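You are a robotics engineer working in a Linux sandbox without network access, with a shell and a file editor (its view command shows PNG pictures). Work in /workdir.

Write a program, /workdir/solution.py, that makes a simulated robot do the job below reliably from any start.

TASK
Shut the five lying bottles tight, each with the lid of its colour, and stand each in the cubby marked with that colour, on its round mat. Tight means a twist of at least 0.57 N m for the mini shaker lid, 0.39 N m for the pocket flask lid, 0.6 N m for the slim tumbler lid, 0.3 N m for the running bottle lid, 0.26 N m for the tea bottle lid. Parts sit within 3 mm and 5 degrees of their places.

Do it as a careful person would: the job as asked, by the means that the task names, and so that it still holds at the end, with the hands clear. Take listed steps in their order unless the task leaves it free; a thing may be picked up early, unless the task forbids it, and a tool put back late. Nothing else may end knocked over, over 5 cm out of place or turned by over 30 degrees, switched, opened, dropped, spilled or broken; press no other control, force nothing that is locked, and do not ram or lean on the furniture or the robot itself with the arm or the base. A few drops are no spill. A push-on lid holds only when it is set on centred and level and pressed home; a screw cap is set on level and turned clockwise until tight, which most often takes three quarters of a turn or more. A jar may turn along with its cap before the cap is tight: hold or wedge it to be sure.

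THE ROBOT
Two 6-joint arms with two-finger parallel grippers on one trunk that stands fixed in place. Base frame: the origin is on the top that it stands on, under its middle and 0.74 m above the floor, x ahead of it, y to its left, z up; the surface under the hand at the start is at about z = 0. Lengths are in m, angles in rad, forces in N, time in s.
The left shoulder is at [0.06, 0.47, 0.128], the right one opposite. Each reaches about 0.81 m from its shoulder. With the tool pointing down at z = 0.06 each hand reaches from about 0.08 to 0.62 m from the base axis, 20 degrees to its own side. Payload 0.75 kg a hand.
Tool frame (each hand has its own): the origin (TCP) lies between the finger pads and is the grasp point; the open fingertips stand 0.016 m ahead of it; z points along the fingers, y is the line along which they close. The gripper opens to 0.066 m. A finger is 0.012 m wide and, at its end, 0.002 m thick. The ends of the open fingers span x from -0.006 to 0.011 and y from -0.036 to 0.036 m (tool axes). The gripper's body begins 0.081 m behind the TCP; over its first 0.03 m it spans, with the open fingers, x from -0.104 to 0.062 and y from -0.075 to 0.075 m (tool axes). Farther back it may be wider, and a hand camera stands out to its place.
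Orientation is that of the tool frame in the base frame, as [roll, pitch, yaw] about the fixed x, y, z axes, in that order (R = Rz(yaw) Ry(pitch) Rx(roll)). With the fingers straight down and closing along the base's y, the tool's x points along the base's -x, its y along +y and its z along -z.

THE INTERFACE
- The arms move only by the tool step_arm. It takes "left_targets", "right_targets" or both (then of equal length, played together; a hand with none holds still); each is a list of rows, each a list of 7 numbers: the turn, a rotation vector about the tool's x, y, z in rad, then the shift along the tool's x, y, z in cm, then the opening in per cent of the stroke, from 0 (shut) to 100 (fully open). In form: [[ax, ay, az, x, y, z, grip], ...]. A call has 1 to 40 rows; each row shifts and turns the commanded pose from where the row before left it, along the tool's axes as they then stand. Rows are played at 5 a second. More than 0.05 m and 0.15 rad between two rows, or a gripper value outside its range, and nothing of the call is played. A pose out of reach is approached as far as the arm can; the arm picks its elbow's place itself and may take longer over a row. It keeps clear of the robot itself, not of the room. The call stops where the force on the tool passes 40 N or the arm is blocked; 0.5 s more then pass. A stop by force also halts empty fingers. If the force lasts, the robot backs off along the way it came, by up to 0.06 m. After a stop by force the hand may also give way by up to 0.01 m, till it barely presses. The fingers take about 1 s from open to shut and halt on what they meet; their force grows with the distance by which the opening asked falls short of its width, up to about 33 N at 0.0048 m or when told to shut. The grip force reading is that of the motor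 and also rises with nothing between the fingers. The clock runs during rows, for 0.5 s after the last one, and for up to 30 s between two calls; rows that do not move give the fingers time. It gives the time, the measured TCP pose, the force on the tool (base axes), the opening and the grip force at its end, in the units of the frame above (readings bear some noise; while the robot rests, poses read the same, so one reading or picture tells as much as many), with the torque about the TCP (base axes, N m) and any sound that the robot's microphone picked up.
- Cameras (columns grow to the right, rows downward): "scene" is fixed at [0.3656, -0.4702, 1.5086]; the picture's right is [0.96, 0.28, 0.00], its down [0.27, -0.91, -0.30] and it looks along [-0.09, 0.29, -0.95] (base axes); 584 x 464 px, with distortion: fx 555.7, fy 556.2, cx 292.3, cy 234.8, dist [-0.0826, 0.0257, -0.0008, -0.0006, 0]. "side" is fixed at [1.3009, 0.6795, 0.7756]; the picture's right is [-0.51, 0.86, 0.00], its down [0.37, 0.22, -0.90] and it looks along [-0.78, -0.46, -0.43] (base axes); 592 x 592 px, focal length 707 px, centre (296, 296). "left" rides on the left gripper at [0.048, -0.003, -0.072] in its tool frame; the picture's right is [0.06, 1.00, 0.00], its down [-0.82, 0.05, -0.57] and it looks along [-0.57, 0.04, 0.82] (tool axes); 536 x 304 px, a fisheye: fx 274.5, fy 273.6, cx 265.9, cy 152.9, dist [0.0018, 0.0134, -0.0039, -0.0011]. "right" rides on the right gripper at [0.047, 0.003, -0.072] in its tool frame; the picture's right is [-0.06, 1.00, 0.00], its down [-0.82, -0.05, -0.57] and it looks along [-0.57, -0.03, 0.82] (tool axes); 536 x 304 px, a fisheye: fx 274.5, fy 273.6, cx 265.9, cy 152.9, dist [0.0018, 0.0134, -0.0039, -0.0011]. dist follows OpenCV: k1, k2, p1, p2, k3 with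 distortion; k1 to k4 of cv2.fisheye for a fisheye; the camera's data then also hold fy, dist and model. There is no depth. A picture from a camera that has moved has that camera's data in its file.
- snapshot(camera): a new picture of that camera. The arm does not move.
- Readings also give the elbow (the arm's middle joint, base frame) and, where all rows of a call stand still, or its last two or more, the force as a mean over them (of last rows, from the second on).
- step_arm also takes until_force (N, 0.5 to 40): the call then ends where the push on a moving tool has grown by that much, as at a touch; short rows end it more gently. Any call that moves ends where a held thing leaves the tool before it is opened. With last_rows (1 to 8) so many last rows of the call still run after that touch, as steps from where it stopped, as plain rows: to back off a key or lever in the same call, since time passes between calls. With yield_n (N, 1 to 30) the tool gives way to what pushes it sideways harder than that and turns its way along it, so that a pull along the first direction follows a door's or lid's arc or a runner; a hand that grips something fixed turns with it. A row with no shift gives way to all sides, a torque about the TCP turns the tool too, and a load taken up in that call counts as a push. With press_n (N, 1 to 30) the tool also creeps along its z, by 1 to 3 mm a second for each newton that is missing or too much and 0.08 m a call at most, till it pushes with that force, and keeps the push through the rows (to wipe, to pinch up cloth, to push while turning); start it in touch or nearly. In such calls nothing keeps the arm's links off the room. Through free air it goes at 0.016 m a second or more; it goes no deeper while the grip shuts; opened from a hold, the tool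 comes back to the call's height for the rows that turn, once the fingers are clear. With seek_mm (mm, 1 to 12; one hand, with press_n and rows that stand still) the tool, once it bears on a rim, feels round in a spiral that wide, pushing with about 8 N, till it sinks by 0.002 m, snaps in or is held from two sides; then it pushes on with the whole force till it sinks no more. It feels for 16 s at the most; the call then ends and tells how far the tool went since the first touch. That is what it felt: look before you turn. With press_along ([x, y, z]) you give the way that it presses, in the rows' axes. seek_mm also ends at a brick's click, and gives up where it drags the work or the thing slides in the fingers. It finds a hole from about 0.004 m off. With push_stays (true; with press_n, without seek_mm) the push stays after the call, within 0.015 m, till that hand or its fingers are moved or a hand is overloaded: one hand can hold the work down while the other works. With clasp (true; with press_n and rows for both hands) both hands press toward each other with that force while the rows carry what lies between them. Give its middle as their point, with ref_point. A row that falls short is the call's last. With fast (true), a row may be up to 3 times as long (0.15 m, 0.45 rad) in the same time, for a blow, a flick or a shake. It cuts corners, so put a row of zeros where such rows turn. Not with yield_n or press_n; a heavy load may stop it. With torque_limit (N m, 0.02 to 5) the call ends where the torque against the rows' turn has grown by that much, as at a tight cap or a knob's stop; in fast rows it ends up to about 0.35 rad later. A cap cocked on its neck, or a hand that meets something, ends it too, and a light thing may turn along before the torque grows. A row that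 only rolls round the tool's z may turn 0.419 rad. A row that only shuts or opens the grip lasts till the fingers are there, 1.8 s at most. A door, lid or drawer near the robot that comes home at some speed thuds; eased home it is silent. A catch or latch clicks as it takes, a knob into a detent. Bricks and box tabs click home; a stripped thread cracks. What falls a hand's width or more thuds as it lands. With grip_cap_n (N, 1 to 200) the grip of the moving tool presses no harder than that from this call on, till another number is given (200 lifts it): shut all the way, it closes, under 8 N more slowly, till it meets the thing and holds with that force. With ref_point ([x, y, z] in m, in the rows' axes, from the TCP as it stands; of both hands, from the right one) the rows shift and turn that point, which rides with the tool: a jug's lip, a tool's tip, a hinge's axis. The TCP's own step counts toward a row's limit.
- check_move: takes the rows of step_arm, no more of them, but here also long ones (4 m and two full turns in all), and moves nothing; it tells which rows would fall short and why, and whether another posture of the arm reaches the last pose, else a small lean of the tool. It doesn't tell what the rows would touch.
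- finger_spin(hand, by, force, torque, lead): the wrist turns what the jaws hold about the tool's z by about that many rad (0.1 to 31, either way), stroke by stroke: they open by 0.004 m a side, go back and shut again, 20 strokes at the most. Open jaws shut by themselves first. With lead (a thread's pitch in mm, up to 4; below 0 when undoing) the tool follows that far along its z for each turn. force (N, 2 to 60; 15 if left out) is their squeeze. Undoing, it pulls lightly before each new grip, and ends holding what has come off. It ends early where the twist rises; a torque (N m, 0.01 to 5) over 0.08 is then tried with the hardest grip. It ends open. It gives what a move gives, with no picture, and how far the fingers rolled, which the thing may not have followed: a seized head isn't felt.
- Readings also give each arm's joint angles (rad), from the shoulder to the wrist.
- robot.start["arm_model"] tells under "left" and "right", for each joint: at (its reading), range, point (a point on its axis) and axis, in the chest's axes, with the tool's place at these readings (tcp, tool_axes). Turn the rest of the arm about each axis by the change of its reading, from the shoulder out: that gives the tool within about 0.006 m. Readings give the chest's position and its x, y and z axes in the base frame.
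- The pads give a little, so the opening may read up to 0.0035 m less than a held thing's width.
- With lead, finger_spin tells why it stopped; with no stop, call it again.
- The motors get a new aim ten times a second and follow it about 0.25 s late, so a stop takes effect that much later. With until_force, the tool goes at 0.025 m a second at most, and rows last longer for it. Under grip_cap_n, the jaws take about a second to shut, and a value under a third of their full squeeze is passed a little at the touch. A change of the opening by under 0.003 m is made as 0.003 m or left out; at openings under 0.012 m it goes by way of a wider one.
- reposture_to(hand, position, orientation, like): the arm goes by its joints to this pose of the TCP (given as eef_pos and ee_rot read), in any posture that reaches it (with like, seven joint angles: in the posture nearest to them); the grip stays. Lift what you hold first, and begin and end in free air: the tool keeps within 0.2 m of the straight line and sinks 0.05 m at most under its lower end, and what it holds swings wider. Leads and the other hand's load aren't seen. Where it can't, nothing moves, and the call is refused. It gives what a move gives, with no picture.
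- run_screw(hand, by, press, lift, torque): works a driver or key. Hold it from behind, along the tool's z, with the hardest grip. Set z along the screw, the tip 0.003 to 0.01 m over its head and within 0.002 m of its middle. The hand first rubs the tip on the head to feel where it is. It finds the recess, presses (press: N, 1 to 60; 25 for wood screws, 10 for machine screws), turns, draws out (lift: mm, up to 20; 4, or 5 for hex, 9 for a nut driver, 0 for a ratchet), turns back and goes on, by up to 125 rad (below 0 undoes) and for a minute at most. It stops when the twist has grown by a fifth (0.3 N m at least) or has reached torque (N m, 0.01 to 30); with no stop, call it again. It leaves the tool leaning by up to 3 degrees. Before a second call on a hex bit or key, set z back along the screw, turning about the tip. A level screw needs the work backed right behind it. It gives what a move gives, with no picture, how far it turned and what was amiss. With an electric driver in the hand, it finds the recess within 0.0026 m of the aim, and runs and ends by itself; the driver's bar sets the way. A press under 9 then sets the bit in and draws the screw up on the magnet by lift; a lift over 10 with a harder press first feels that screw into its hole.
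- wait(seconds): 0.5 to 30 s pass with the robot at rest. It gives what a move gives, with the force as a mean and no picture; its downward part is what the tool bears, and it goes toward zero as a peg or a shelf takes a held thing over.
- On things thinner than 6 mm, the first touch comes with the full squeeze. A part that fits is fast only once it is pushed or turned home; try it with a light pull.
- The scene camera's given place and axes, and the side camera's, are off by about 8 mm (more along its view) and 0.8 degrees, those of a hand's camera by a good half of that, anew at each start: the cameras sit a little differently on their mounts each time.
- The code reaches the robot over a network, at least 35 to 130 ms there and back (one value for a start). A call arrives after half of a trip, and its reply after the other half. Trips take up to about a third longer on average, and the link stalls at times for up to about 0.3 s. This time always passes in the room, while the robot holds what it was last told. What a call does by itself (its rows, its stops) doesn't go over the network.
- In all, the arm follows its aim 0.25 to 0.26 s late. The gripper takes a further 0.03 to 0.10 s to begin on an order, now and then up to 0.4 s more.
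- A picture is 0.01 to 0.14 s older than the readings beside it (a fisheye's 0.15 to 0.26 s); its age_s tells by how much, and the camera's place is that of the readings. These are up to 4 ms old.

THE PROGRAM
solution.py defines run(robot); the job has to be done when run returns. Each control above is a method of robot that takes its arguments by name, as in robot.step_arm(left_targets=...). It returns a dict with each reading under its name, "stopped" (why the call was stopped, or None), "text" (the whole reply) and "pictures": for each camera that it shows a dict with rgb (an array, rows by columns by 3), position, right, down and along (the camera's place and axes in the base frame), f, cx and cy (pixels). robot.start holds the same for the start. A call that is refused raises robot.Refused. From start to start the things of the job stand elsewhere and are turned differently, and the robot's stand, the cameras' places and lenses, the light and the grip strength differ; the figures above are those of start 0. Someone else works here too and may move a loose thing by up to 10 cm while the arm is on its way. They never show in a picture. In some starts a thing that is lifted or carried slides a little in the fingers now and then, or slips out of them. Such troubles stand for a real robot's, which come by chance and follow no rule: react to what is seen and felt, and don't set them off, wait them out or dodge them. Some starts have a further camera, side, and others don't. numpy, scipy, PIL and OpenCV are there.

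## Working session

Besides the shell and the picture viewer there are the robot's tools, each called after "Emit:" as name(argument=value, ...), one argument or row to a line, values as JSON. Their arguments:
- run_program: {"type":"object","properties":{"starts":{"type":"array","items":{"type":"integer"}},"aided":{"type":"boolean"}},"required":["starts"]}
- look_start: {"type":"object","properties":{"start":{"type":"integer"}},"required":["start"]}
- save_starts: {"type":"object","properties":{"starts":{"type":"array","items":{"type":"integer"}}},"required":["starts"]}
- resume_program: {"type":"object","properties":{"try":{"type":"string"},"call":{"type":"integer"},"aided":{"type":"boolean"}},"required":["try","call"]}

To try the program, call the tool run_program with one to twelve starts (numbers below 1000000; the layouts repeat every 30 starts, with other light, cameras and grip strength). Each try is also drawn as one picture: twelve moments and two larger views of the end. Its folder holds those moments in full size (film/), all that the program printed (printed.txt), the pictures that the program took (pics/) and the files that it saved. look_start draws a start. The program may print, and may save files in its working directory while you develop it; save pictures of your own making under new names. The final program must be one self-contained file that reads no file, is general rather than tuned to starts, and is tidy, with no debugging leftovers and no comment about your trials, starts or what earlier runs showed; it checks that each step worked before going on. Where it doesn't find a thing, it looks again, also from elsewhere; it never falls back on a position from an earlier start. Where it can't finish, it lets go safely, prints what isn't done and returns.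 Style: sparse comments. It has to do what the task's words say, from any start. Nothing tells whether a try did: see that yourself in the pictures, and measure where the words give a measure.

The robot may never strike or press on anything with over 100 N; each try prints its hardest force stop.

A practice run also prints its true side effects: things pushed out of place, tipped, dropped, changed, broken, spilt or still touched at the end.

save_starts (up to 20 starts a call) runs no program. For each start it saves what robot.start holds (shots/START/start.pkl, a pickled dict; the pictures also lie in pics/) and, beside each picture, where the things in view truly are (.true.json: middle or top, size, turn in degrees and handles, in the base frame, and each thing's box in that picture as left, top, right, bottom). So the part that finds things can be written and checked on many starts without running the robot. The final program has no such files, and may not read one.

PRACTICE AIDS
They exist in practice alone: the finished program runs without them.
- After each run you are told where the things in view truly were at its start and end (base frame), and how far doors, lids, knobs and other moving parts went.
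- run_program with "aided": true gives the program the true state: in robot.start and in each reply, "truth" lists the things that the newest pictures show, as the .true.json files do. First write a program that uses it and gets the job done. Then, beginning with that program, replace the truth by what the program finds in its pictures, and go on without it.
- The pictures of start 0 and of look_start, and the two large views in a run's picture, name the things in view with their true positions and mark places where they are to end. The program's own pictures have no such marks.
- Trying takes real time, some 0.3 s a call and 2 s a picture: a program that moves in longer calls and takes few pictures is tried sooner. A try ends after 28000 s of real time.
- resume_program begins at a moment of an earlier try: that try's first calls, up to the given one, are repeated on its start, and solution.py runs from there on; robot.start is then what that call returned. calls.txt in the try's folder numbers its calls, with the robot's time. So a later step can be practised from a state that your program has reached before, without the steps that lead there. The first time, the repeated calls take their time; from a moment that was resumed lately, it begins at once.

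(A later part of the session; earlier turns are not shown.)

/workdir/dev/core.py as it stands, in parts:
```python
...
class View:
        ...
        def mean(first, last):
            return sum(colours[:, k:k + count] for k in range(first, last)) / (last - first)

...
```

View /workdir/pics/m22.png

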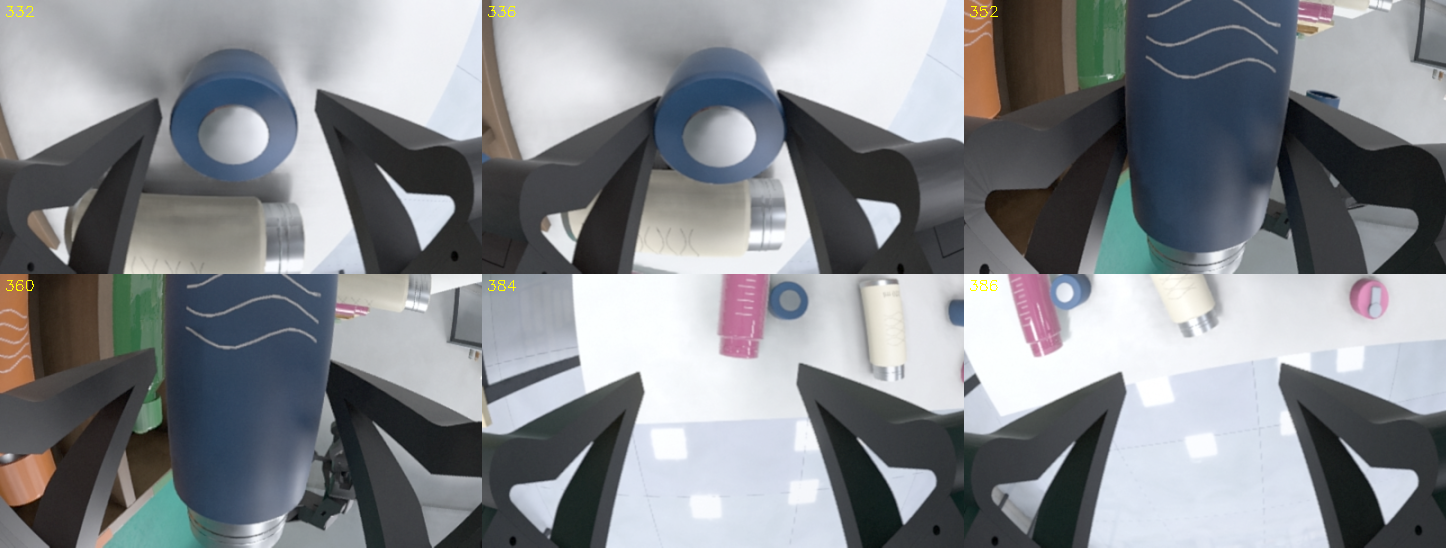

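View /workdir/pics/m18.png

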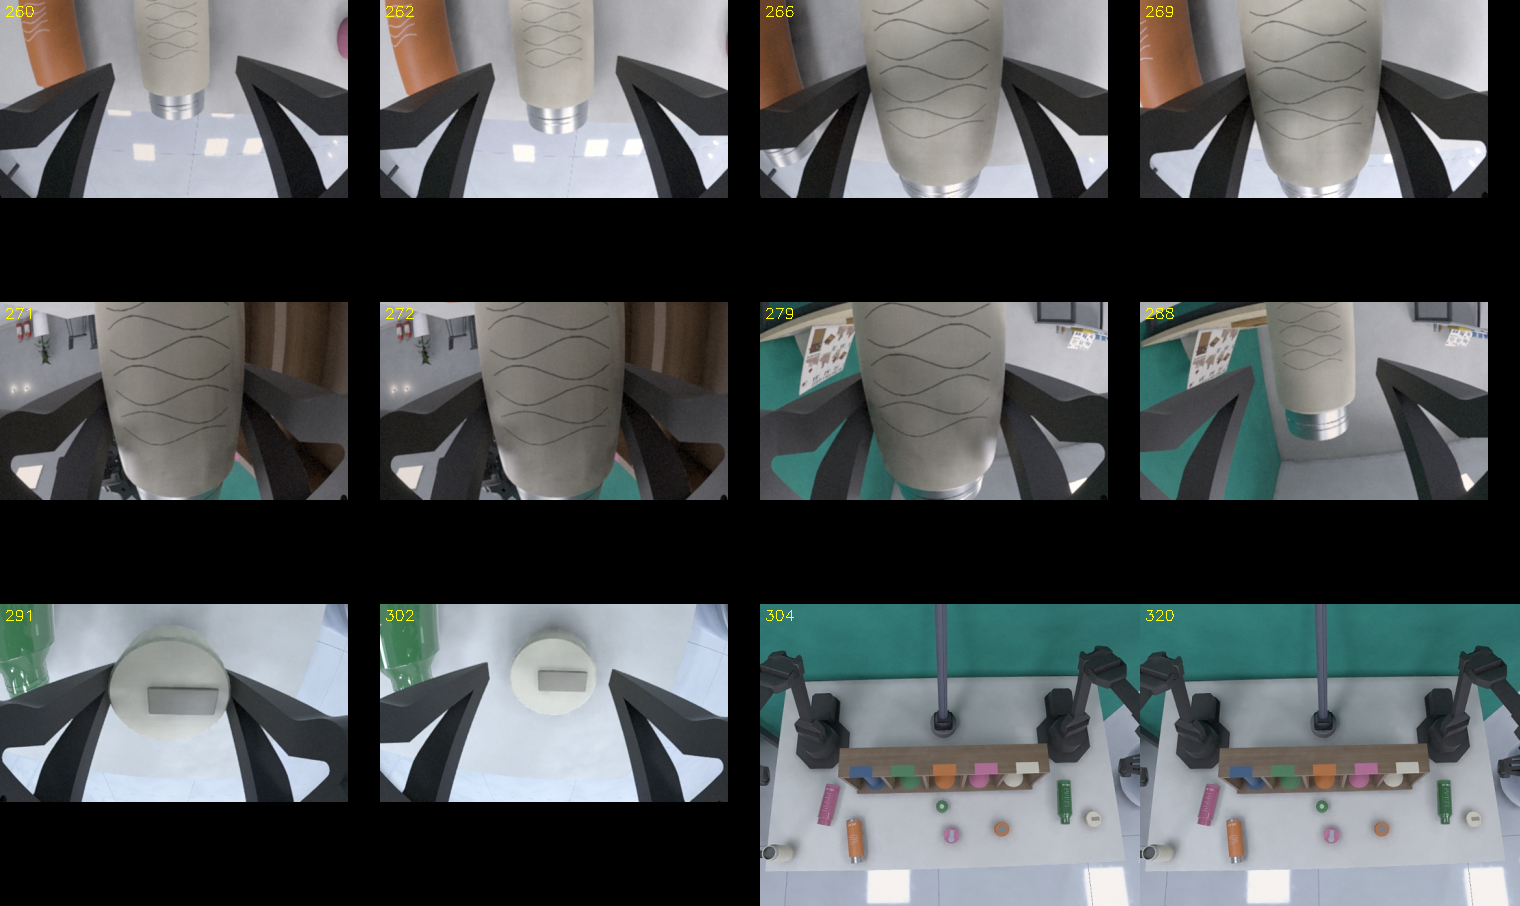

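```bash
cd /workdir/dev; export OMP_NUM_THREADS=1
cat > m41.py <<'E'
import numpy as np
d={72016:[(215,127),(212,-255),(214,255),(213,-127),(212,0)],
72017:[(214,178),(214,-206),(215,306),(214,-79),(214,51)],
72018:[(215,128),(212,-257),(213,255),(211,-129),(215,1)],
72019:[(214,128),(213,-257),(215,256),(213,-128),(215,-1)],
72020:[(164,128),(163,-256),(164,257),(165,-128),(164,0)],
72021:[(216,177),(214,-206),(214,305),(215,-77),(215,51)],
72022:[(165,128),(163,-255),(164,255),(165,-128),(163,0)],
72023:[(214,128),(215,-256),(215,255),(213,-129),(214,1)],
72024:[(214,127),(214,-257),(216,255),(213,-129),(213,1)],
72025:[(214,128),(214,-256),(215,255),(214,-128),(213,0)],
72026:[(215,177),(213,-206),(215,306),(214,-77),(215,50)],
72027:[(215,178),(215,-206),(213,306),(213,-79),(214,51)]}
A=[]
for s,v in d.items():
    l=s%30; c=(213.5,50) if l in(0,4,9,11,17,21,26,27) else (163.5,0) if l in (6,7,14,15,20,22) else (213.5,0)
    o=np.array(v)-c-np.c_[np.zeros(5),128*np.array([1,-2,2,-1,0])]; A.append(o)
    print(s,np.linalg.norm(o,axis=1).round(1))
A=np.array(A); print('pink blue cream green orange'); print(A.mean(0).round(2).tolist()); print(A.std(0).round(2).tolist())
E
python3 m41.py; cat fin.py; for r in '035_*' '036_*' '03[456]_*'; do echo $r; timeout 250 python3 fin.py "$r" | tail -5; done
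```

```text
72016 [1.8 1.8 1.1 1.1 1.5]
72017 [0.5 0.5 1.5 1.1 1.1]
72018 [1.5 1.8 1.1 2.7 1.8]
72019 [0.5 1.1 1.5 0.5 1.8]
72020 [0.5 0.5 1.1 1.5 0.5]
72021 [2.7 0.5 1.1 1.8 1.8]
72022 [1.5 1.1 1.1 1.5 0.5]
72023 [0.5 1.5 1.8 1.1 1.1]
72024 [1.1 1.1 2.7 1.1 1.1]
72025 [0.5 0.5 1.8 0.5 0.5]
72026 [1.8 0.5 1.5 1.1 1.5]
72027 [1.5 1.5 0.5 1.1 1.1]
pink blue cream green orange
[[1.08, -0.33], [0.0, -0.08], [0.92, -0.5], [0.08, -0.17], [0.42, 0.42]]
[[0.64, 0.47], [0.96, 0.64], [0.86, 0.65], [1.11, 0.8], [0.95, 0.64]]
"""last estimated offset from the mat against the truth"""
import re,glob,sys,numpy as np
from base import readlog
N={'bl':('pocket flask',-2),'gr':('running bottle',-1),'or':('tea bottle',0),'pi':('mini shaker',1),'cr':('slim tumbler',2)}
R={k:[] for k in N}
for d in sorted(sum((glob.glob('/workdir/runs/'+p) for p in sys.argv[1].split(',')),[])):
    s=int(d.split('start')[1])%30; x0,y0=(.2135,.05) if s in(0,4,9,11,17,21,26,27) else (.1635,0) if s in (6,7,14,15,20,22) else (.2135,0)
    last={}
    for n,k,kw,r in readlog(d):
        for t in r.get('truth',[]) if k=='snapshot' else []: last[t['name']]=t
    txt=open(d+'/debug.txt').read()
    for k,(name,i) in N.items():
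        m=re.findall(r'off %sS  \[ *(-?[\d.]+) +(-?[\d.]+) *\]'%k,txt); t=last[name]
        e=(np.array(t['centre'][:2])-[x0,y0+.128*i])*1000
        if m and np.abs(e).max()<9: R[k].append([*map(float,m[-1]),*e,len(m)-2,s,x0])
for k,a in R.items():
    a=np.array(a); d=a[:,2:4]-a[:,:2]; r=np.hypot(a[:,2],a[:,3]); print(k,len(a),'true mean',a[:,2:4].mean(0).round(1),'sd',a[:,2:4].std(0).round(1),'| true-est',d.mean(0).round(1),d.std(0).round(1),'| worst',np.sort(r)[-4:].round(1),'re-entries %.1f'%a[:,4].mean())
035_*
bl 12 true mean [ 0.3 -0.4] sd [0.7 0.5] | true-est [-0.4  0.1] [0.5 0.3] | worst [1.1 1.1 1.5 1.8] re-entries 1.2
gr 12 true mean [-0.2  0.1] sd [0.6 0.9] | true-est [-0.6  0.3] [0.5 0.2] | worst [1.1 1.1 1.1 1.5] re-entries 2.2
or 12 true mean [ 0.1 -0.3] sd [0.9 0.7] | true-est [-0.1 -0.3] [0.3 0.4] | worst [1.1 1.5 1.5 1.8] re-entries 1.5
pi 12 true mean [ 0.7 -0.3] sd [0.8 0.6] | true-est [ 0.5 -0.1] [0.3 0.3] | worst [1.1 1.5 1.5 2.5] re-entries 1.2
cr 12 true mean [ 0.8 -0.1] sd [0.5 0.5] | true-est [0.2 0. ] [0.4 0.3] | worst [1.5 1.5 1.5 1.5] re-entries 1.3
036_*
bl 12 true mean [ 0.  -0.1] sd [0.8 0.8] | true-est [-0.5  0.1] [0.5 0.4] | worst [1.1 1.1 1.8 1.8] re-entries 1.1
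gr 12 true mean [0.  0.3] sd [1.  0.4] | true-est [-0.5  0.1] [0.7 0.4] | worst [1.5 1.5 1.5 1.5] re-entries 1.4
or 12 true mean [ 0.4 -0.1] sd [0.8 0.3] | true-est [ 0.1 -0.4] [0.5 0.3] | worst [1.1 1.5 1.5 1.5] re-entries 1.5
pi 12 true mean [0.9 0.1] sd [0.8 0.5] | true-est [ 0.5 -0.1] [0.4 0.3] | worst [1.5 1.5 1.8 1.8] re-entries 1.0
cr 12 true mean [0.8 0.1] sd [0.9 0.6] | true-est [ 0.1 -0. ] [0.5 0.4] | worst [1.5 1.8 1.8 2.5] re-entries 1.8
03[456]_*
bl 36 true mean [ 0.1 -0.3] sd [0.7 0.7] | true-est [-0.4  0.1] [0.5 0.3] | worst [1.8 1.8 1.8 1.8] re-entries 1.2
gr 36 true mean [-0.2  0.1] sd [0.8 0.7] | true-est [-0.6  0.1] [0.6 0.4] | worst [1.5 1.5 1.8 1.8] re-entries 1.8
or 36 true mean [ 0.1 -0.1] sd [0.9 0.9] | true-est [ 0.  -0.3] [0.4 0.4] | worst [1.5 1.8 2.1 4.3] re-entries 1.7
pi 36 true mean [0.8 0.1] sd [0.7 0.6] | true-est [0.5 0. ] [0.4 0.3] | worst [1.8 1.8 1.8 2.5] re-entries 1.1
cr 36 true mean [ 0.9 -0.1] sd [0.7 0.5] | true-est [0.3 0. ] [0.5 0.3] | worst [1.8 1.8 1.8 2.5] re-entries 1.5
```

Emit:
run_program(
  starts=[72028,72029,72030,72031,72032,72033,72034,72035,72036,72037,72044,72045],
  aided=false,
)

```text
start 72028: the program ran to its end; ended at 1343 s after 707 calls; force stops 0; side effects: none; picture: runs/042_start72028/film.png
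truly, at the start (base frame, m): mini shaker middle [0.324, -0.412, 0.028], turned 81.0 degrees; pocket flask middle [0.365, 0.295, 0.024], turned 86.0 degrees; slim tumbler middle [0.408, -0.207, 0.027], turned 84.0 degrees; running bottle middle [0.355, 0.4, 0.027], turned 95.0 degrees; tea bottle middle [0.426, -0.31, 0.026], turned 91.0 degrees; mini shaker lid middle [0.431, 0.032, 0.015], turned 84.0 degrees; pocket flask lid middle [0.326, -0.111, 0.016], turned 88.0 degrees; slim tumbler lid middle [0.438, 0.124, 0.014], turned 81.0 degrees; running bottle lid middle [0.431, -0.042, 0.018], turned 92.0 degrees; tea bottle lid middle [0.46, 0.21, 0.014], turned 92.0 degrees
truly, at the end (base frame, m): mini shaker middle [0.214, 0.128, 0.085], turned 138.0 degrees; pocket flask middle [0.214, -0.256, 0.091], turned 9.0 degrees; slim tumbler middle [0.214, 0.256, 0.08], turned 126.0 degrees; running bottle middle [0.213, -0.128, 0.091], turned 29.0 degrees; tea bottle middle [0.212, 0.0, 0.087], turned -91.0 degrees; mini shaker lid middle [0.214, 0.128, 0.156], turned 83.0 degrees; pocket flask lid middle [0.214, -0.256, 0.17], turned -63.0 degrees; slim tumbler lid middle [0.214, 0.256, 0.145], turned 160.0 degrees; running bottle lid middle [0.213, -0.128, 0.172], turned -38.0 degrees; tea bottle lid middle [0.212, 0.0, 0.16], turned -81.0 degrees

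start 72029: the program ran to its end; ended at 1367 s after 733 calls; force stops 0; side effects: none; picture: runs/042_start72029/film.png
truly, at the start (base frame, m): mini shaker middle [0.301, -0.484, 0.028], turned 92.0 degrees; pocket flask middle [0.431, 0.304, 0.024], turned 84.0 degrees; slim tumbler middle [0.352, -0.183, 0.027], turned 94.0 degrees; running bottle middle [0.326, 0.455, 0.027], turned 104.0 degrees; tea bottle middle [0.381, -0.325, 0.026], turned 85.0 degrees; mini shaker lid middle [0.323, -0.027, 0.015], turned 95.0 degrees; pocket flask lid middle [0.377, -0.101, 0.016], turned 86.0 degrees; slim tumbler lid middle [0.323, 0.148, 0.014], turned 91.0 degrees; running bottle lid middle [0.472, 0.031, 0.018], turned 101.0 degrees; tea bottle lid middle [0.465, 0.189, 0.014], turned 86.0 degrees
truly, at the end (base frame, m): mini shaker middle [0.215, 0.128, 0.085], turned 140.0 degrees; pocket flask middle [0.215, -0.256, 0.091], turned 57.0 degrees; slim tumbler middle [0.215, 0.256, 0.08], turned 94.0 degrees; running bottle middle [0.213, -0.128, 0.091], turned 43.0 degrees; tea bottle middle [0.213, -0.001, 0.087], turned -86.0 degrees; mini shaker lid middle [0.215, 0.128, 0.156], turned -115.0 degrees; pocket flask lid middle [0.215, -0.256, 0.17], turned 29.0 degrees; slim tumbler lid middle [0.215, 0.256, 0.145], turned -154.0 degrees; running bottle lid middle [0.213, -0.128, 0.172], turned 101.0 degrees; tea bottle lid middle [0.213, -0.001, 0.16], turned 7.0 degrees
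Setback: the right hand is held back on the way to the cubby

start 72030: the program ran to its end; ended at 1307 s after 692 calls; force stops 0; side effects: none; picture: runs/042_start72030/film.png
truly, at the start (base frame, m): mini shaker middle [0.358, -0.395, 0.028], turned 95.0 degrees; pocket flask middle [0.397, 0.337, 0.024], turned 95.0 degrees; slim tumbler middle [0.408, -0.161, 0.027], turned 103.0 degrees; running bottle middle [0.332, 0.479, 0.027], turned 101.0 degrees; tea bottle middle [0.372, -0.262, 0.026], turned 93.0 degrees; mini shaker lid middle [0.35, 0.063, 0.015], turned 98.0 degrees; pocket flask lid middle [0.422, -0.07, 0.016], turned 97.0 degrees; slim tumbler lid middle [0.328, 0.161, 0.014], turned 100.0 degrees; running bottle lid middle [0.451, 0.048, 0.018], turned 98.0 degrees; tea bottle lid middle [0.384, 0.258, 0.014], turned 94.0 degrees
truly, at the end (base frame, m): mini shaker middle [0.214, 0.179, 0.085], turned 122.0 degrees; pocket flask middle [0.215, -0.206, 0.091], turned 31.0 degrees; slim tumbler middle [0.215, 0.306, 0.08], turned 109.0 degrees; running bottle middle [0.214, -0.079, 0.091], turned 49.0 degrees; tea bottle middle [0.215, 0.05, 0.087], turned 140.0 degrees; mini shaker lid middle [0.214, 0.179, 0.156], turned -128.0 degrees; pocket flask lid middle [0.215, -0.206, 0.17], turned -157.0 degrees; slim tumbler lid middle [0.215, 0.306, 0.145], turned -138.0 degrees; running bottle lid middle [0.214, -0.079, 0.172], turned 163.0 degrees; tea bottle lid middle [0.215, 0.05, 0.16], turned 142.0 degrees

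start 72031: the program ran to its end; ended at 1353 s after 734 calls; force stops 0; side effects: none; picture: runs/042_start72031/film.png
truly, at the start (base frame, m): mini shaker middle [0.433, -0.413, 0.028], turned 99.0 degrees; pocket flask middle [0.381, 0.29, 0.024], turned 93.0 degrees; slim tumbler middle [0.412, -0.194, 0.027], turned 94.0 degrees; running bottle middle [0.301, 0.434, 0.027], turned 109.0 degrees; tea bottle middle [0.377, -0.298, 0.026], turned 89.0 degrees; mini shaker lid middle [0.393, 0.043, 0.015], turned 102.0 degrees; pocket flask lid middle [0.389, -0.118, 0.016], turned 95.0 degrees; slim tumbler lid middle [0.385, 0.137, 0.014], turned 91.0 degrees; running bottle lid middle [0.478, 0.022, 0.018], turned 106.0 degrees; tea bottle lid middle [0.425, 0.221, 0.014], turned 90.0 degrees
truly, at the end (base frame, m): mini shaker middle [0.216, 0.127, 0.085], turned 156.0 degrees; pocket flask middle [0.214, -0.256, 0.091], turned 9.0 degrees; slim tumbler middle [0.214, 0.256, 0.08], turned 128.0 degrees; running bottle middle [0.214, -0.128, 0.091], turned 39.0 degrees; tea bottle middle [0.213, 0.0, 0.087], turned -77.0 degrees; mini shaker lid middle [0.216, 0.127, 0.156], turned -93.0 degrees; pocket flask lid middle [0.214, -0.256, 0.17], turned 33.0 degrees; slim tumbler lid middle [0.214, 0.256, 0.145], turned -142.0 degrees; running bottle lid middle [0.214, -0.128, 0.172], turned 108.0 degrees; tea bottle lid middle [0.213, 0.0, 0.16], turned -77.0 degrees

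start 72032: the program ran to its end; ended at 1439 s after 787 calls; force stops 0; side effects: none; picture: runs/042_start72032/film.png
truly, at the start (base frame, m): mini shaker middle [0.336, -0.409, 0.028], turned 77.0 degrees; pocket flask middle [0.43, 0.309, 0.024], turned 84.0 degrees; slim tumbler middle [0.353, -0.227, 0.027], turned 84.0 degrees; running bottle middle [0.379, 0.4, 0.027], turned 95.0 degrees; tea bottle middle [0.371, -0.306, 0.026], turned 88.0 degrees; mini shaker lid middle [0.469, 0.028, 0.015], turned 80.0 degrees; pocket flask lid middle [0.375, -0.095, 0.016], turned 86.0 degrees; slim tumbler lid middle [0.38, 0.104, 0.014], turned 81.0 degrees; running bottle lid middle [0.451, -0.042, 0.018], turned 92.0 degrees; tea bottle lid middle [0.429, 0.211, 0.014], turned 89.0 degrees
truly, at the end (base frame, m): mini shaker middle [0.215, 0.128, 0.085], turned 146.0 degrees; pocket flask middle [0.215, -0.256, 0.091], turned 22.0 degrees; slim tumbler middle [0.214, 0.256, 0.08], turned 140.0 degrees; running bottle middle [0.214, -0.129, 0.091], turned 27.0 degrees; tea bottle middle [0.213, 0.0, 0.087], turned 154.0 degrees; mini shaker lid middle [0.215, 0.128, 0.156], turned -40.0 degrees; pocket flask lid middle [0.215, -0.256, 0.17], turned -52.0 degrees; slim tumbler lid middle [0.214, 0.256, 0.145], turned -126.0 degrees; running bottle lid middle [0.214, -0.129, 0.172], turned 79.0 degrees; tea bottle lid middle [0.213, 0.0, 0.16], turned -163.0 degrees

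start 72033: the program ran to its end; ended at 1208 s after 648 calls; force stops 0; side effects: none; picture: runs/042_start72033/film.png
truly, at the start (base frame, m): mini shaker middle [0.305, -0.413, 0.028], turned 81.0 degrees; pocket flask middle [0.41, 0.28, 0.024], turned 91.0 degrees; slim tumbler middle [0.395, -0.211, 0.027], turned 96.0 degrees; running bottle middle [0.289, 0.399, 0.027], turned 95.0 degrees; tea bottle middle [0.389, -0.31, 0.026], turned 84.0 degrees; mini shaker lid middle [0.412, 0.032, 0.015], turned 84.0 degrees; pocket flask lid middle [0.408, -0.128, 0.016], turned 93.0 degrees; slim tumbler lid middle [0.352, 0.119, 0.014], turned 93.0 degrees; running bottle lid middle [0.361, -0.043, 0.018], turned 92.0 degrees; tea bottle lid middle [0.482, 0.202, 0.014], turned 85.0 degrees
truly, at the end (base frame, m): mini shaker middle [0.215, 0.128, 0.085], turned 129.0 degrees; pocket flask middle [0.213, -0.256, 0.091], turned 3.0 degrees; slim tumbler middle [0.215, 0.256, 0.08], turned 144.0 degrees; running bottle middle [0.214, -0.127, 0.091], turned 24.0 degrees; tea bottle middle [0.214, -0.001, 0.087], turned 145.0 degrees; mini shaker lid middle [0.215, 0.128, 0.156], turned -126.0 degrees; pocket flask lid middle [0.213, -0.256, 0.17], turned 27.0 degrees; slim tumbler lid middle [0.215, 0.256, 0.145], turned -112.0 degrees; running bottle lid middle [0.214, -0.127, 0.172], turned 49.0 degrees; tea bottle lid middle [0.214, -0.001, 0.16], turned 150.0 degrees

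start 72034: the program ran to its end; ended at 1442 s after 768 calls; force stops 0; side effects: none; picture: runs/042_start72034/film.png
truly, at the start (base frame, m): mini shaker middle [0.383, -0.379, 0.028], turned 82.0 degrees; pocket flask middle [0.387, 0.357, 0.024], turned 90.0 degrees; slim tumbler middle [0.371, -0.183, 0.027], turned 86.0 degrees; running bottle middle [0.405, 0.519, 0.027], turned 81.0 degrees; tea bottle middle [0.375, -0.275, 0.026], turned 85.0 degrees; mini shaker lid middle [0.483, 0.068, 0.015], turned 85.0 degrees; pocket flask lid middle [0.376, -0.051, 0.016], turned 92.0 degrees; slim tumbler lid middle [0.386, 0.149, 0.014], turned 83.0 degrees; running bottle lid middle [0.372, 0.072, 0.018], turned 78.0 degrees; tea bottle lid middle [0.462, 0.239, 0.014], turned 86.0 degrees
truly, at the end (base frame, m): mini shaker middle [0.214, 0.178, 0.085], turned 120.0 degrees; pocket flask middle [0.214, -0.207, 0.091], turned 15.0 degrees; slim tumbler middle [0.215, 0.305, 0.08], turned 121.0 degrees; running bottle middle [0.214, -0.078, 0.091], turned 24.0 degrees; tea bottle middle [0.215, 0.05, 0.087], turned 139.0 degrees; mini shaker lid middle [0.214, 0.178, 0.156], turned 36.0 degrees; pocket flask lid middle [0.214, -0.207, 0.17], turned -73.0 degrees; slim tumbler lid middle [0.215, 0.305, 0.145], turned 130.0 degrees; running bottle lid middle [0.214, -0.078, 0.172], turned -45.0 degrees; tea bottle lid middle [0.215, 0.05, 0.16], turned 176.0 degrees

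start 72035: the program ran to its end; ended at 1355 s after 705 calls; force stops 0; side effects: none; picture: runs/042_start72035/film.png
truly, at the start (base frame, m): mini shaker middle [0.339, -0.427, 0.028], turned 88.0 degrees; pocket flask middle [0.399, 0.293, 0.024], turned 90.0 degrees; slim tumbler middle [0.355, -0.2, 0.027], turned 83.0 degrees; running bottle middle [0.41, 0.376, 0.027], turned 92.0 degrees; tea bottle middle [0.416, -0.321, 0.026], turned 88.0 degrees; mini shaker lid middle [0.39, 0.027, 0.015], turned 91.0 degrees; pocket flask lid middle [0.389, -0.114, 0.016], turned 92.0 degrees; slim tumbler lid middle [0.389, 0.13, 0.014], turned 80.0 degrees; running bottle lid middle [0.46, -0.069, 0.018], turned 89.0 degrees; tea bottle lid middle [0.479, 0.196, 0.014], turned 89.0 degrees
truly, at the end (base frame, m): mini shaker middle [0.214, 0.127, 0.085], turned 100.0 degrees; pocket flask middle [0.214, -0.256, 0.091], turned 13.0 degrees; slim tumbler middle [0.214, 0.256, 0.08], turned 117.0 degrees; running bottle middle [0.213, -0.128, 0.091], turned 20.0 degrees; tea bottle middle [0.213, 0.001, 0.087], turned -107.0 degrees; mini shaker lid middle [0.214, 0.127, 0.156], turned -149.0 degrees; pocket flask lid middle [0.214, -0.256, 0.17], turned 52.0 degrees; slim tumbler lid middle [0.214, 0.256, 0.145], turned 177.0 degrees; running bottle lid middle [0.213, -0.128, 0.172], turned -63.0 degrees; tea bottle lid middle [0.213, 0.001, 0.16], turned -55.0 degrees

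start 72036: the program ran to its end; ended at 1368 s after 740 calls; force stops 0; side effects: none; picture: runs/042_start72036/film.png
truly, at the start (base frame, m): mini shaker middle [0.353, -0.421, 0.028], turned 88.0 degrees; pocket flask middle [0.336, 0.293, 0.024], turned 94.0 degrees; slim tumbler middle [0.313, -0.191, 0.027], turned 87.0 degrees; running bottle middle [0.32, 0.434, 0.027], turned 78.0 degrees; tea bottle middle [0.317, -0.298, 0.026], turned 92.0 degrees; mini shaker lid middle [0.4, 0.034, 0.015], turned 91.0 degrees; pocket flask lid middle [0.35, -0.115, 0.016], turned 96.0 degrees; slim tumbler lid middle [0.323, 0.141, 0.014], turned 84.0 degrees; running bottle lid middle [0.265, -0.011, 0.018], turned 75.0 degrees; tea bottle lid middle [0.339, 0.222, 0.014], turned 93.0 degrees
truly, at the end (base frame, m): mini shaker middle [0.165, 0.128, 0.085], turned 127.0 degrees; pocket flask middle [0.163, -0.257, 0.091], turned 80.0 degrees; slim tumbler middle [0.164, 0.256, 0.08], turned 112.0 degrees; running bottle middle [0.164, -0.128, 0.091], turned 55.0 degrees; tea bottle middle [0.164, 0.0, 0.087], turned 170.0 degrees; mini shaker lid middle [0.165, 0.128, 0.156], turned 29.0 degrees; pocket flask lid middle [0.163, -0.257, 0.17], turned -6.0 degrees; slim tumbler lid middle [0.164, 0.256, 0.145], turned -176.0 degrees; running bottle lid middle [0.164, -0.128, 0.172], turned -117.0 degrees; tea bottle lid middle [0.164, 0.0, 0.16], turned -180.0 degrees

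start 72037: the program ran to its end; ended at 1259 s after 673 calls; force stops 0; side effects: none; picture: runs/042_start72037/film.png
truly, at the start (base frame, m): mini shaker middle [0.272, -0.41, 0.028], turned 77.0 degrees; pocket flask middle [0.367, 0.317, 0.024], turned 86.0 degrees; slim tumbler middle [0.314, -0.211, 0.027], turned 85.0 degrees; running bottle middle [0.309, 0.438, 0.027], turned 85.0 degrees; tea bottle middle [0.374, -0.303, 0.026], turned 101.0 degrees; mini shaker lid middle [0.408, 0.026, 0.015], turned 80.0 degrees; pocket flask lid middle [0.328, -0.089, 0.016], turned 88.0 degrees; slim tumbler lid middle [0.336, 0.12, 0.014], turned 82.0 degrees; running bottle lid middle [0.303, -0.011, 0.018], turned 82.0 degrees; tea bottle lid middle [0.318, 0.215, 0.014], turned 102.0 degrees
truly, at the end (base frame, m): mini shaker middle [0.164, 0.129, 0.085], turned 137.0 degrees; pocket flask middle [0.164, -0.257, 0.091], turned 36.0 degrees; slim tumbler middle [0.164, 0.256, 0.08], turned 132.0 degrees; running bottle middle [0.163, -0.128, 0.091], turned 53.0 degrees; tea bottle middle [0.163, 0.0, 0.087], turned -91.0 degrees; mini shaker lid middle [0.164, 0.129, 0.156], turned 95.0 degrees; pocket flask lid middle [0.164, -0.257, 0.17], turned -59.0 degrees; slim tumbler lid middle [0.164, 0.256, 0.145], turned -175.0 degrees; running bottle lid middle [0.163, -0.128, 0.172], turned -141.0 degrees; tea bottle lid middle [0.163, 0.0, 0.16], turned 99.0 degrees

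start 72044: the program ran to its end; ended at 1370 s after 740 calls; force stops 0; side effects: none; picture: runs/042_start72044/film.png
truly, at the start (base frame, m): mini shaker middle [0.346, -0.463, 0.028], turned 104.0 degrees; pocket flask middle [0.316, 0.312, 0.024], turned 94.0 degrees; slim tumbler middle [0.367, -0.195, 0.027], turned 85.0 degrees; running bottle middle [0.331, 0.45, 0.027], turned 100.0 degrees; tea bottle middle [0.358, -0.301, 0.026], turned 98.0 degrees; mini shaker lid middle [0.271, -0.012, 0.015], turned 107.0 degrees; pocket flask lid middle [0.329, -0.096, 0.016], turned 96.0 degrees; slim tumbler lid middle [0.392, 0.136, 0.014], turned 82.0 degrees; running bottle lid middle [0.441, 0.016, 0.018], turned 97.0 degrees; tea bottle lid middle [0.325, 0.219, 0.014], turned 99.0 degrees
truly, at the end (base frame, m): mini shaker middle [0.164, 0.128, 0.085], turned 153.0 degrees; pocket flask middle [0.164, -0.255, 0.091], turned 40.0 degrees; slim tumbler middle [0.165, 0.255, 0.08], turned 139.0 degrees; running bottle middle [0.163, -0.128, 0.091], turned 56.0 degrees; tea bottle middle [0.164, 0.0, 0.087], turned -97.0 degrees; mini shaker lid middle [0.164, 0.128, 0.156], turned -99.0 degrees; pocket flask lid middle [0.164, -0.255, 0.17], turned 22.0 degrees; slim tumbler lid middle [0.165, 0.255, 0.145], turned -99.0 degrees; running bottle lid middle [0.163, -0.128, 0.172], turned 73.0 degrees; tea bottle lid middle [0.164, 0.0, 0.16], turned 19.0 degrees

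start 72045: the program ran to its end; ended at 1303 s after 679 calls; force stops 0; side effects: none; picture: runs/042_start72045/film.png
truly, at the start (base frame, m): mini shaker middle [0.37, -0.393, 0.028], turned 91.0 degrees; pocket flask middle [0.332, 0.304, 0.024], turned 87.0 degrees; slim tumbler middle [0.299, -0.219, 0.027], turned 95.0 degrees; running bottle middle [0.379, 0.426, 0.027], turned 90.0 degrees; tea bottle middle [0.383, -0.321, 0.026], turned 92.0 degrees; mini shaker lid middle [0.393, 0.063, 0.015], turned 94.0 degrees; pocket flask lid middle [0.3, -0.103, 0.016], turned 89.0 degrees; slim tumbler lid middle [0.268, 0.111, 0.014], turned 92.0 degrees; running bottle lid middle [0.418, -0.021, 0.018], turned 87.0 degrees; tea bottle lid middle [0.41, 0.199, 0.014], turned 93.0 degrees
truly, at the end (base frame, m): mini shaker middle [0.163, 0.128, 0.085], turned 125.0 degrees; pocket flask middle [0.163, -0.255, 0.091], turned 45.0 degrees; slim tumbler middle [0.165, 0.256, 0.08], turned 134.0 degrees; running bottle middle [0.163, -0.128, 0.091], turned 57.0 degrees; tea bottle middle [0.162, 0.0, 0.087], turned -92.0 degrees; mini shaker lid middle [0.163, 0.128, 0.156], turned 164.0 degrees; pocket flask lid middle [0.163, -0.255, 0.17], turned -36.0 degrees; slim tumbler lid middle [0.165, 0.256, 0.145], turned -123.0 degrees; running bottle lid middle [0.163, -0.128, 0.172], turned 88.0 degrees; tea bottle lid middle [0.162, 0.0, 0.16], turned -46.0 degrees
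```

```bash
cd /workdir/dev
python3 - <<'E'
import re
s=open('m41.py').read()
new='''d={72028:[(214,128),(214,-256),(214,256),(213,-128),(212,0)],
72029:[(215,128),(215,-256),(215,256),(213,-128),(213,-1)],
72030:[(214,179),(215,-206),(215,306),(214,-79),(215,50)],
72031:[(216,127),(214,-256),(214,256),(214,-128),(213,0)],
72032:[(215,128),(215,-256),(214,256),(214,-129),(213,0)],
72033:[(215,128),(213,-256),(215,256),(214,-127),(214,-1)],
72034:[(214,178),(214,-207),(215,305),(214,-78),(215,50)],
72035:[(214,127),(214,-256),(214,256),(213,-128),(213,1)],
72036:[(165,128),(163,-257),(164,256),(164,-128),(164,0)],
72037:[(164,129),(164,-257),(164,256),(163,-128),(163,0)],
72044:[(164,128),(164,-255),(165,255),(163,-128),(164,0)],
72045:[(163,128),(163,-255),(165,256),(163,-128),(162,0)]}
A=[]'''
exec('import numpy as np\n'+new+s.split('A=[]')[1])
E
cd ..; cmp solution.py runs/042_start72045/solution.py && cmp solution.py runs/041_start72016/solution.py && echo same; cat runs/04[12]_start*/printed.txt | cut -c1-120; grep -nE "open\(|pickle|imwrite|np\.save|np\.load|truth|sys\.|os\." solution.py; head -16 solution.py; python3 -m pyflakes solution.py 2>&1 | head
```

```text
72028 [0.5 0.5 0.5 0.5 1.5]
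72029 [1.5 1.5 1.5 0.5 1.1]
72030 [1.1 1.5 1.5 1.1 1.5]
72031 [2.7 0.5 0.5 0.5 0.5]
72032 [1.5 1.5 0.5 1.1 0.5]
72033 [1.5 0.5 1.5 1.1 1.1]
72034 [0.5 1.1 1.8 0.5 1.5]
72035 [1.1 0.5 0.5 0.5 1.1]
72036 [1.5 1.1 0.5 0.5 0.5]
72037 [1.1 1.1 0.5 0.5 0.5]
72044 [0.5 1.1 1.8 0.5 0.5]
72045 [0.5 1.1 1.5 0.5 1.5]
pink blue cream green orange
[[0.92, 0.0], [0.5, -0.08], [1.0, -0.17], [0.0, -0.08], [-0.08, -0.08]]
[[0.76, 0.58], [0.71, 0.64], [0.5, 0.37], [0.5, 0.49], [0.95, 0.49]]
same
Setback: the slim tumbler is not where it should be
Setback: the right arm was stopped: stopped in row 3 (right hand): the force on the tool passed its limit at 40 N (the r
Setback: the right arm was stopped: stopped in row 7 (right hand): the held thing left the tool; the commanded pose is n
Setback: the right hand is held back on the way to the cubby
"""Screws the matching lid onto each of five lying bottles and stands it in the cubby of its colour."""
import itertools
from functools import partial

import cv2
import numpy as np
from scipy.ndimage import maximum_filter1d
from scipy.spatial.distance import cdist
from scipy.spatial.transform import Rotation

DEG = np.pi / 180
SIDE = {'left': 1, 'right': -1}
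OTHER = {'left': 'right', 'right': 'left'}
X, Y, Z = np.eye(3)
python3.13: No module named pyflakes
```

View /workdir/runs/042_start72029/film.png

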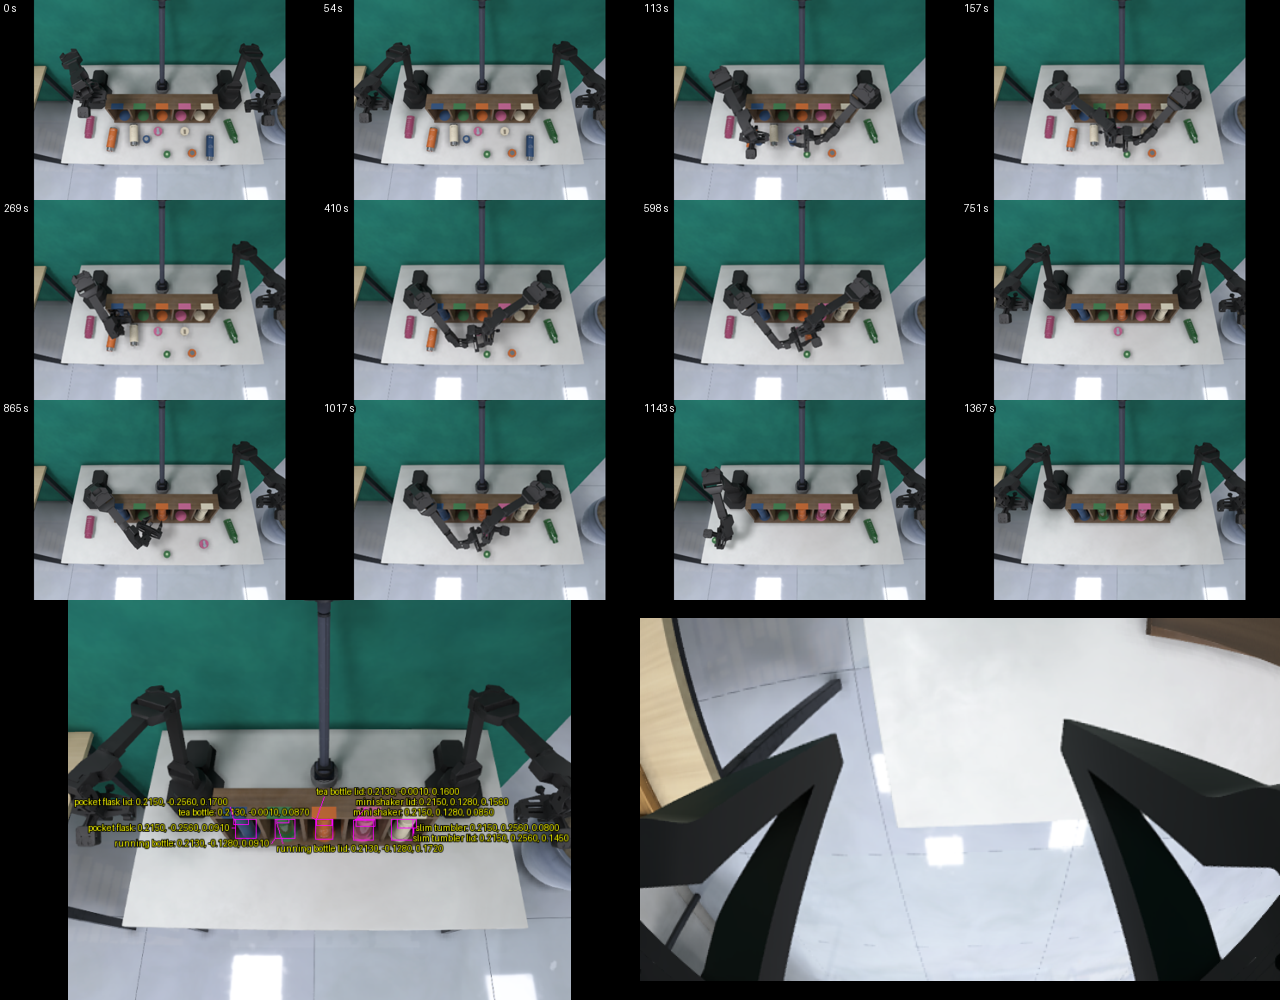

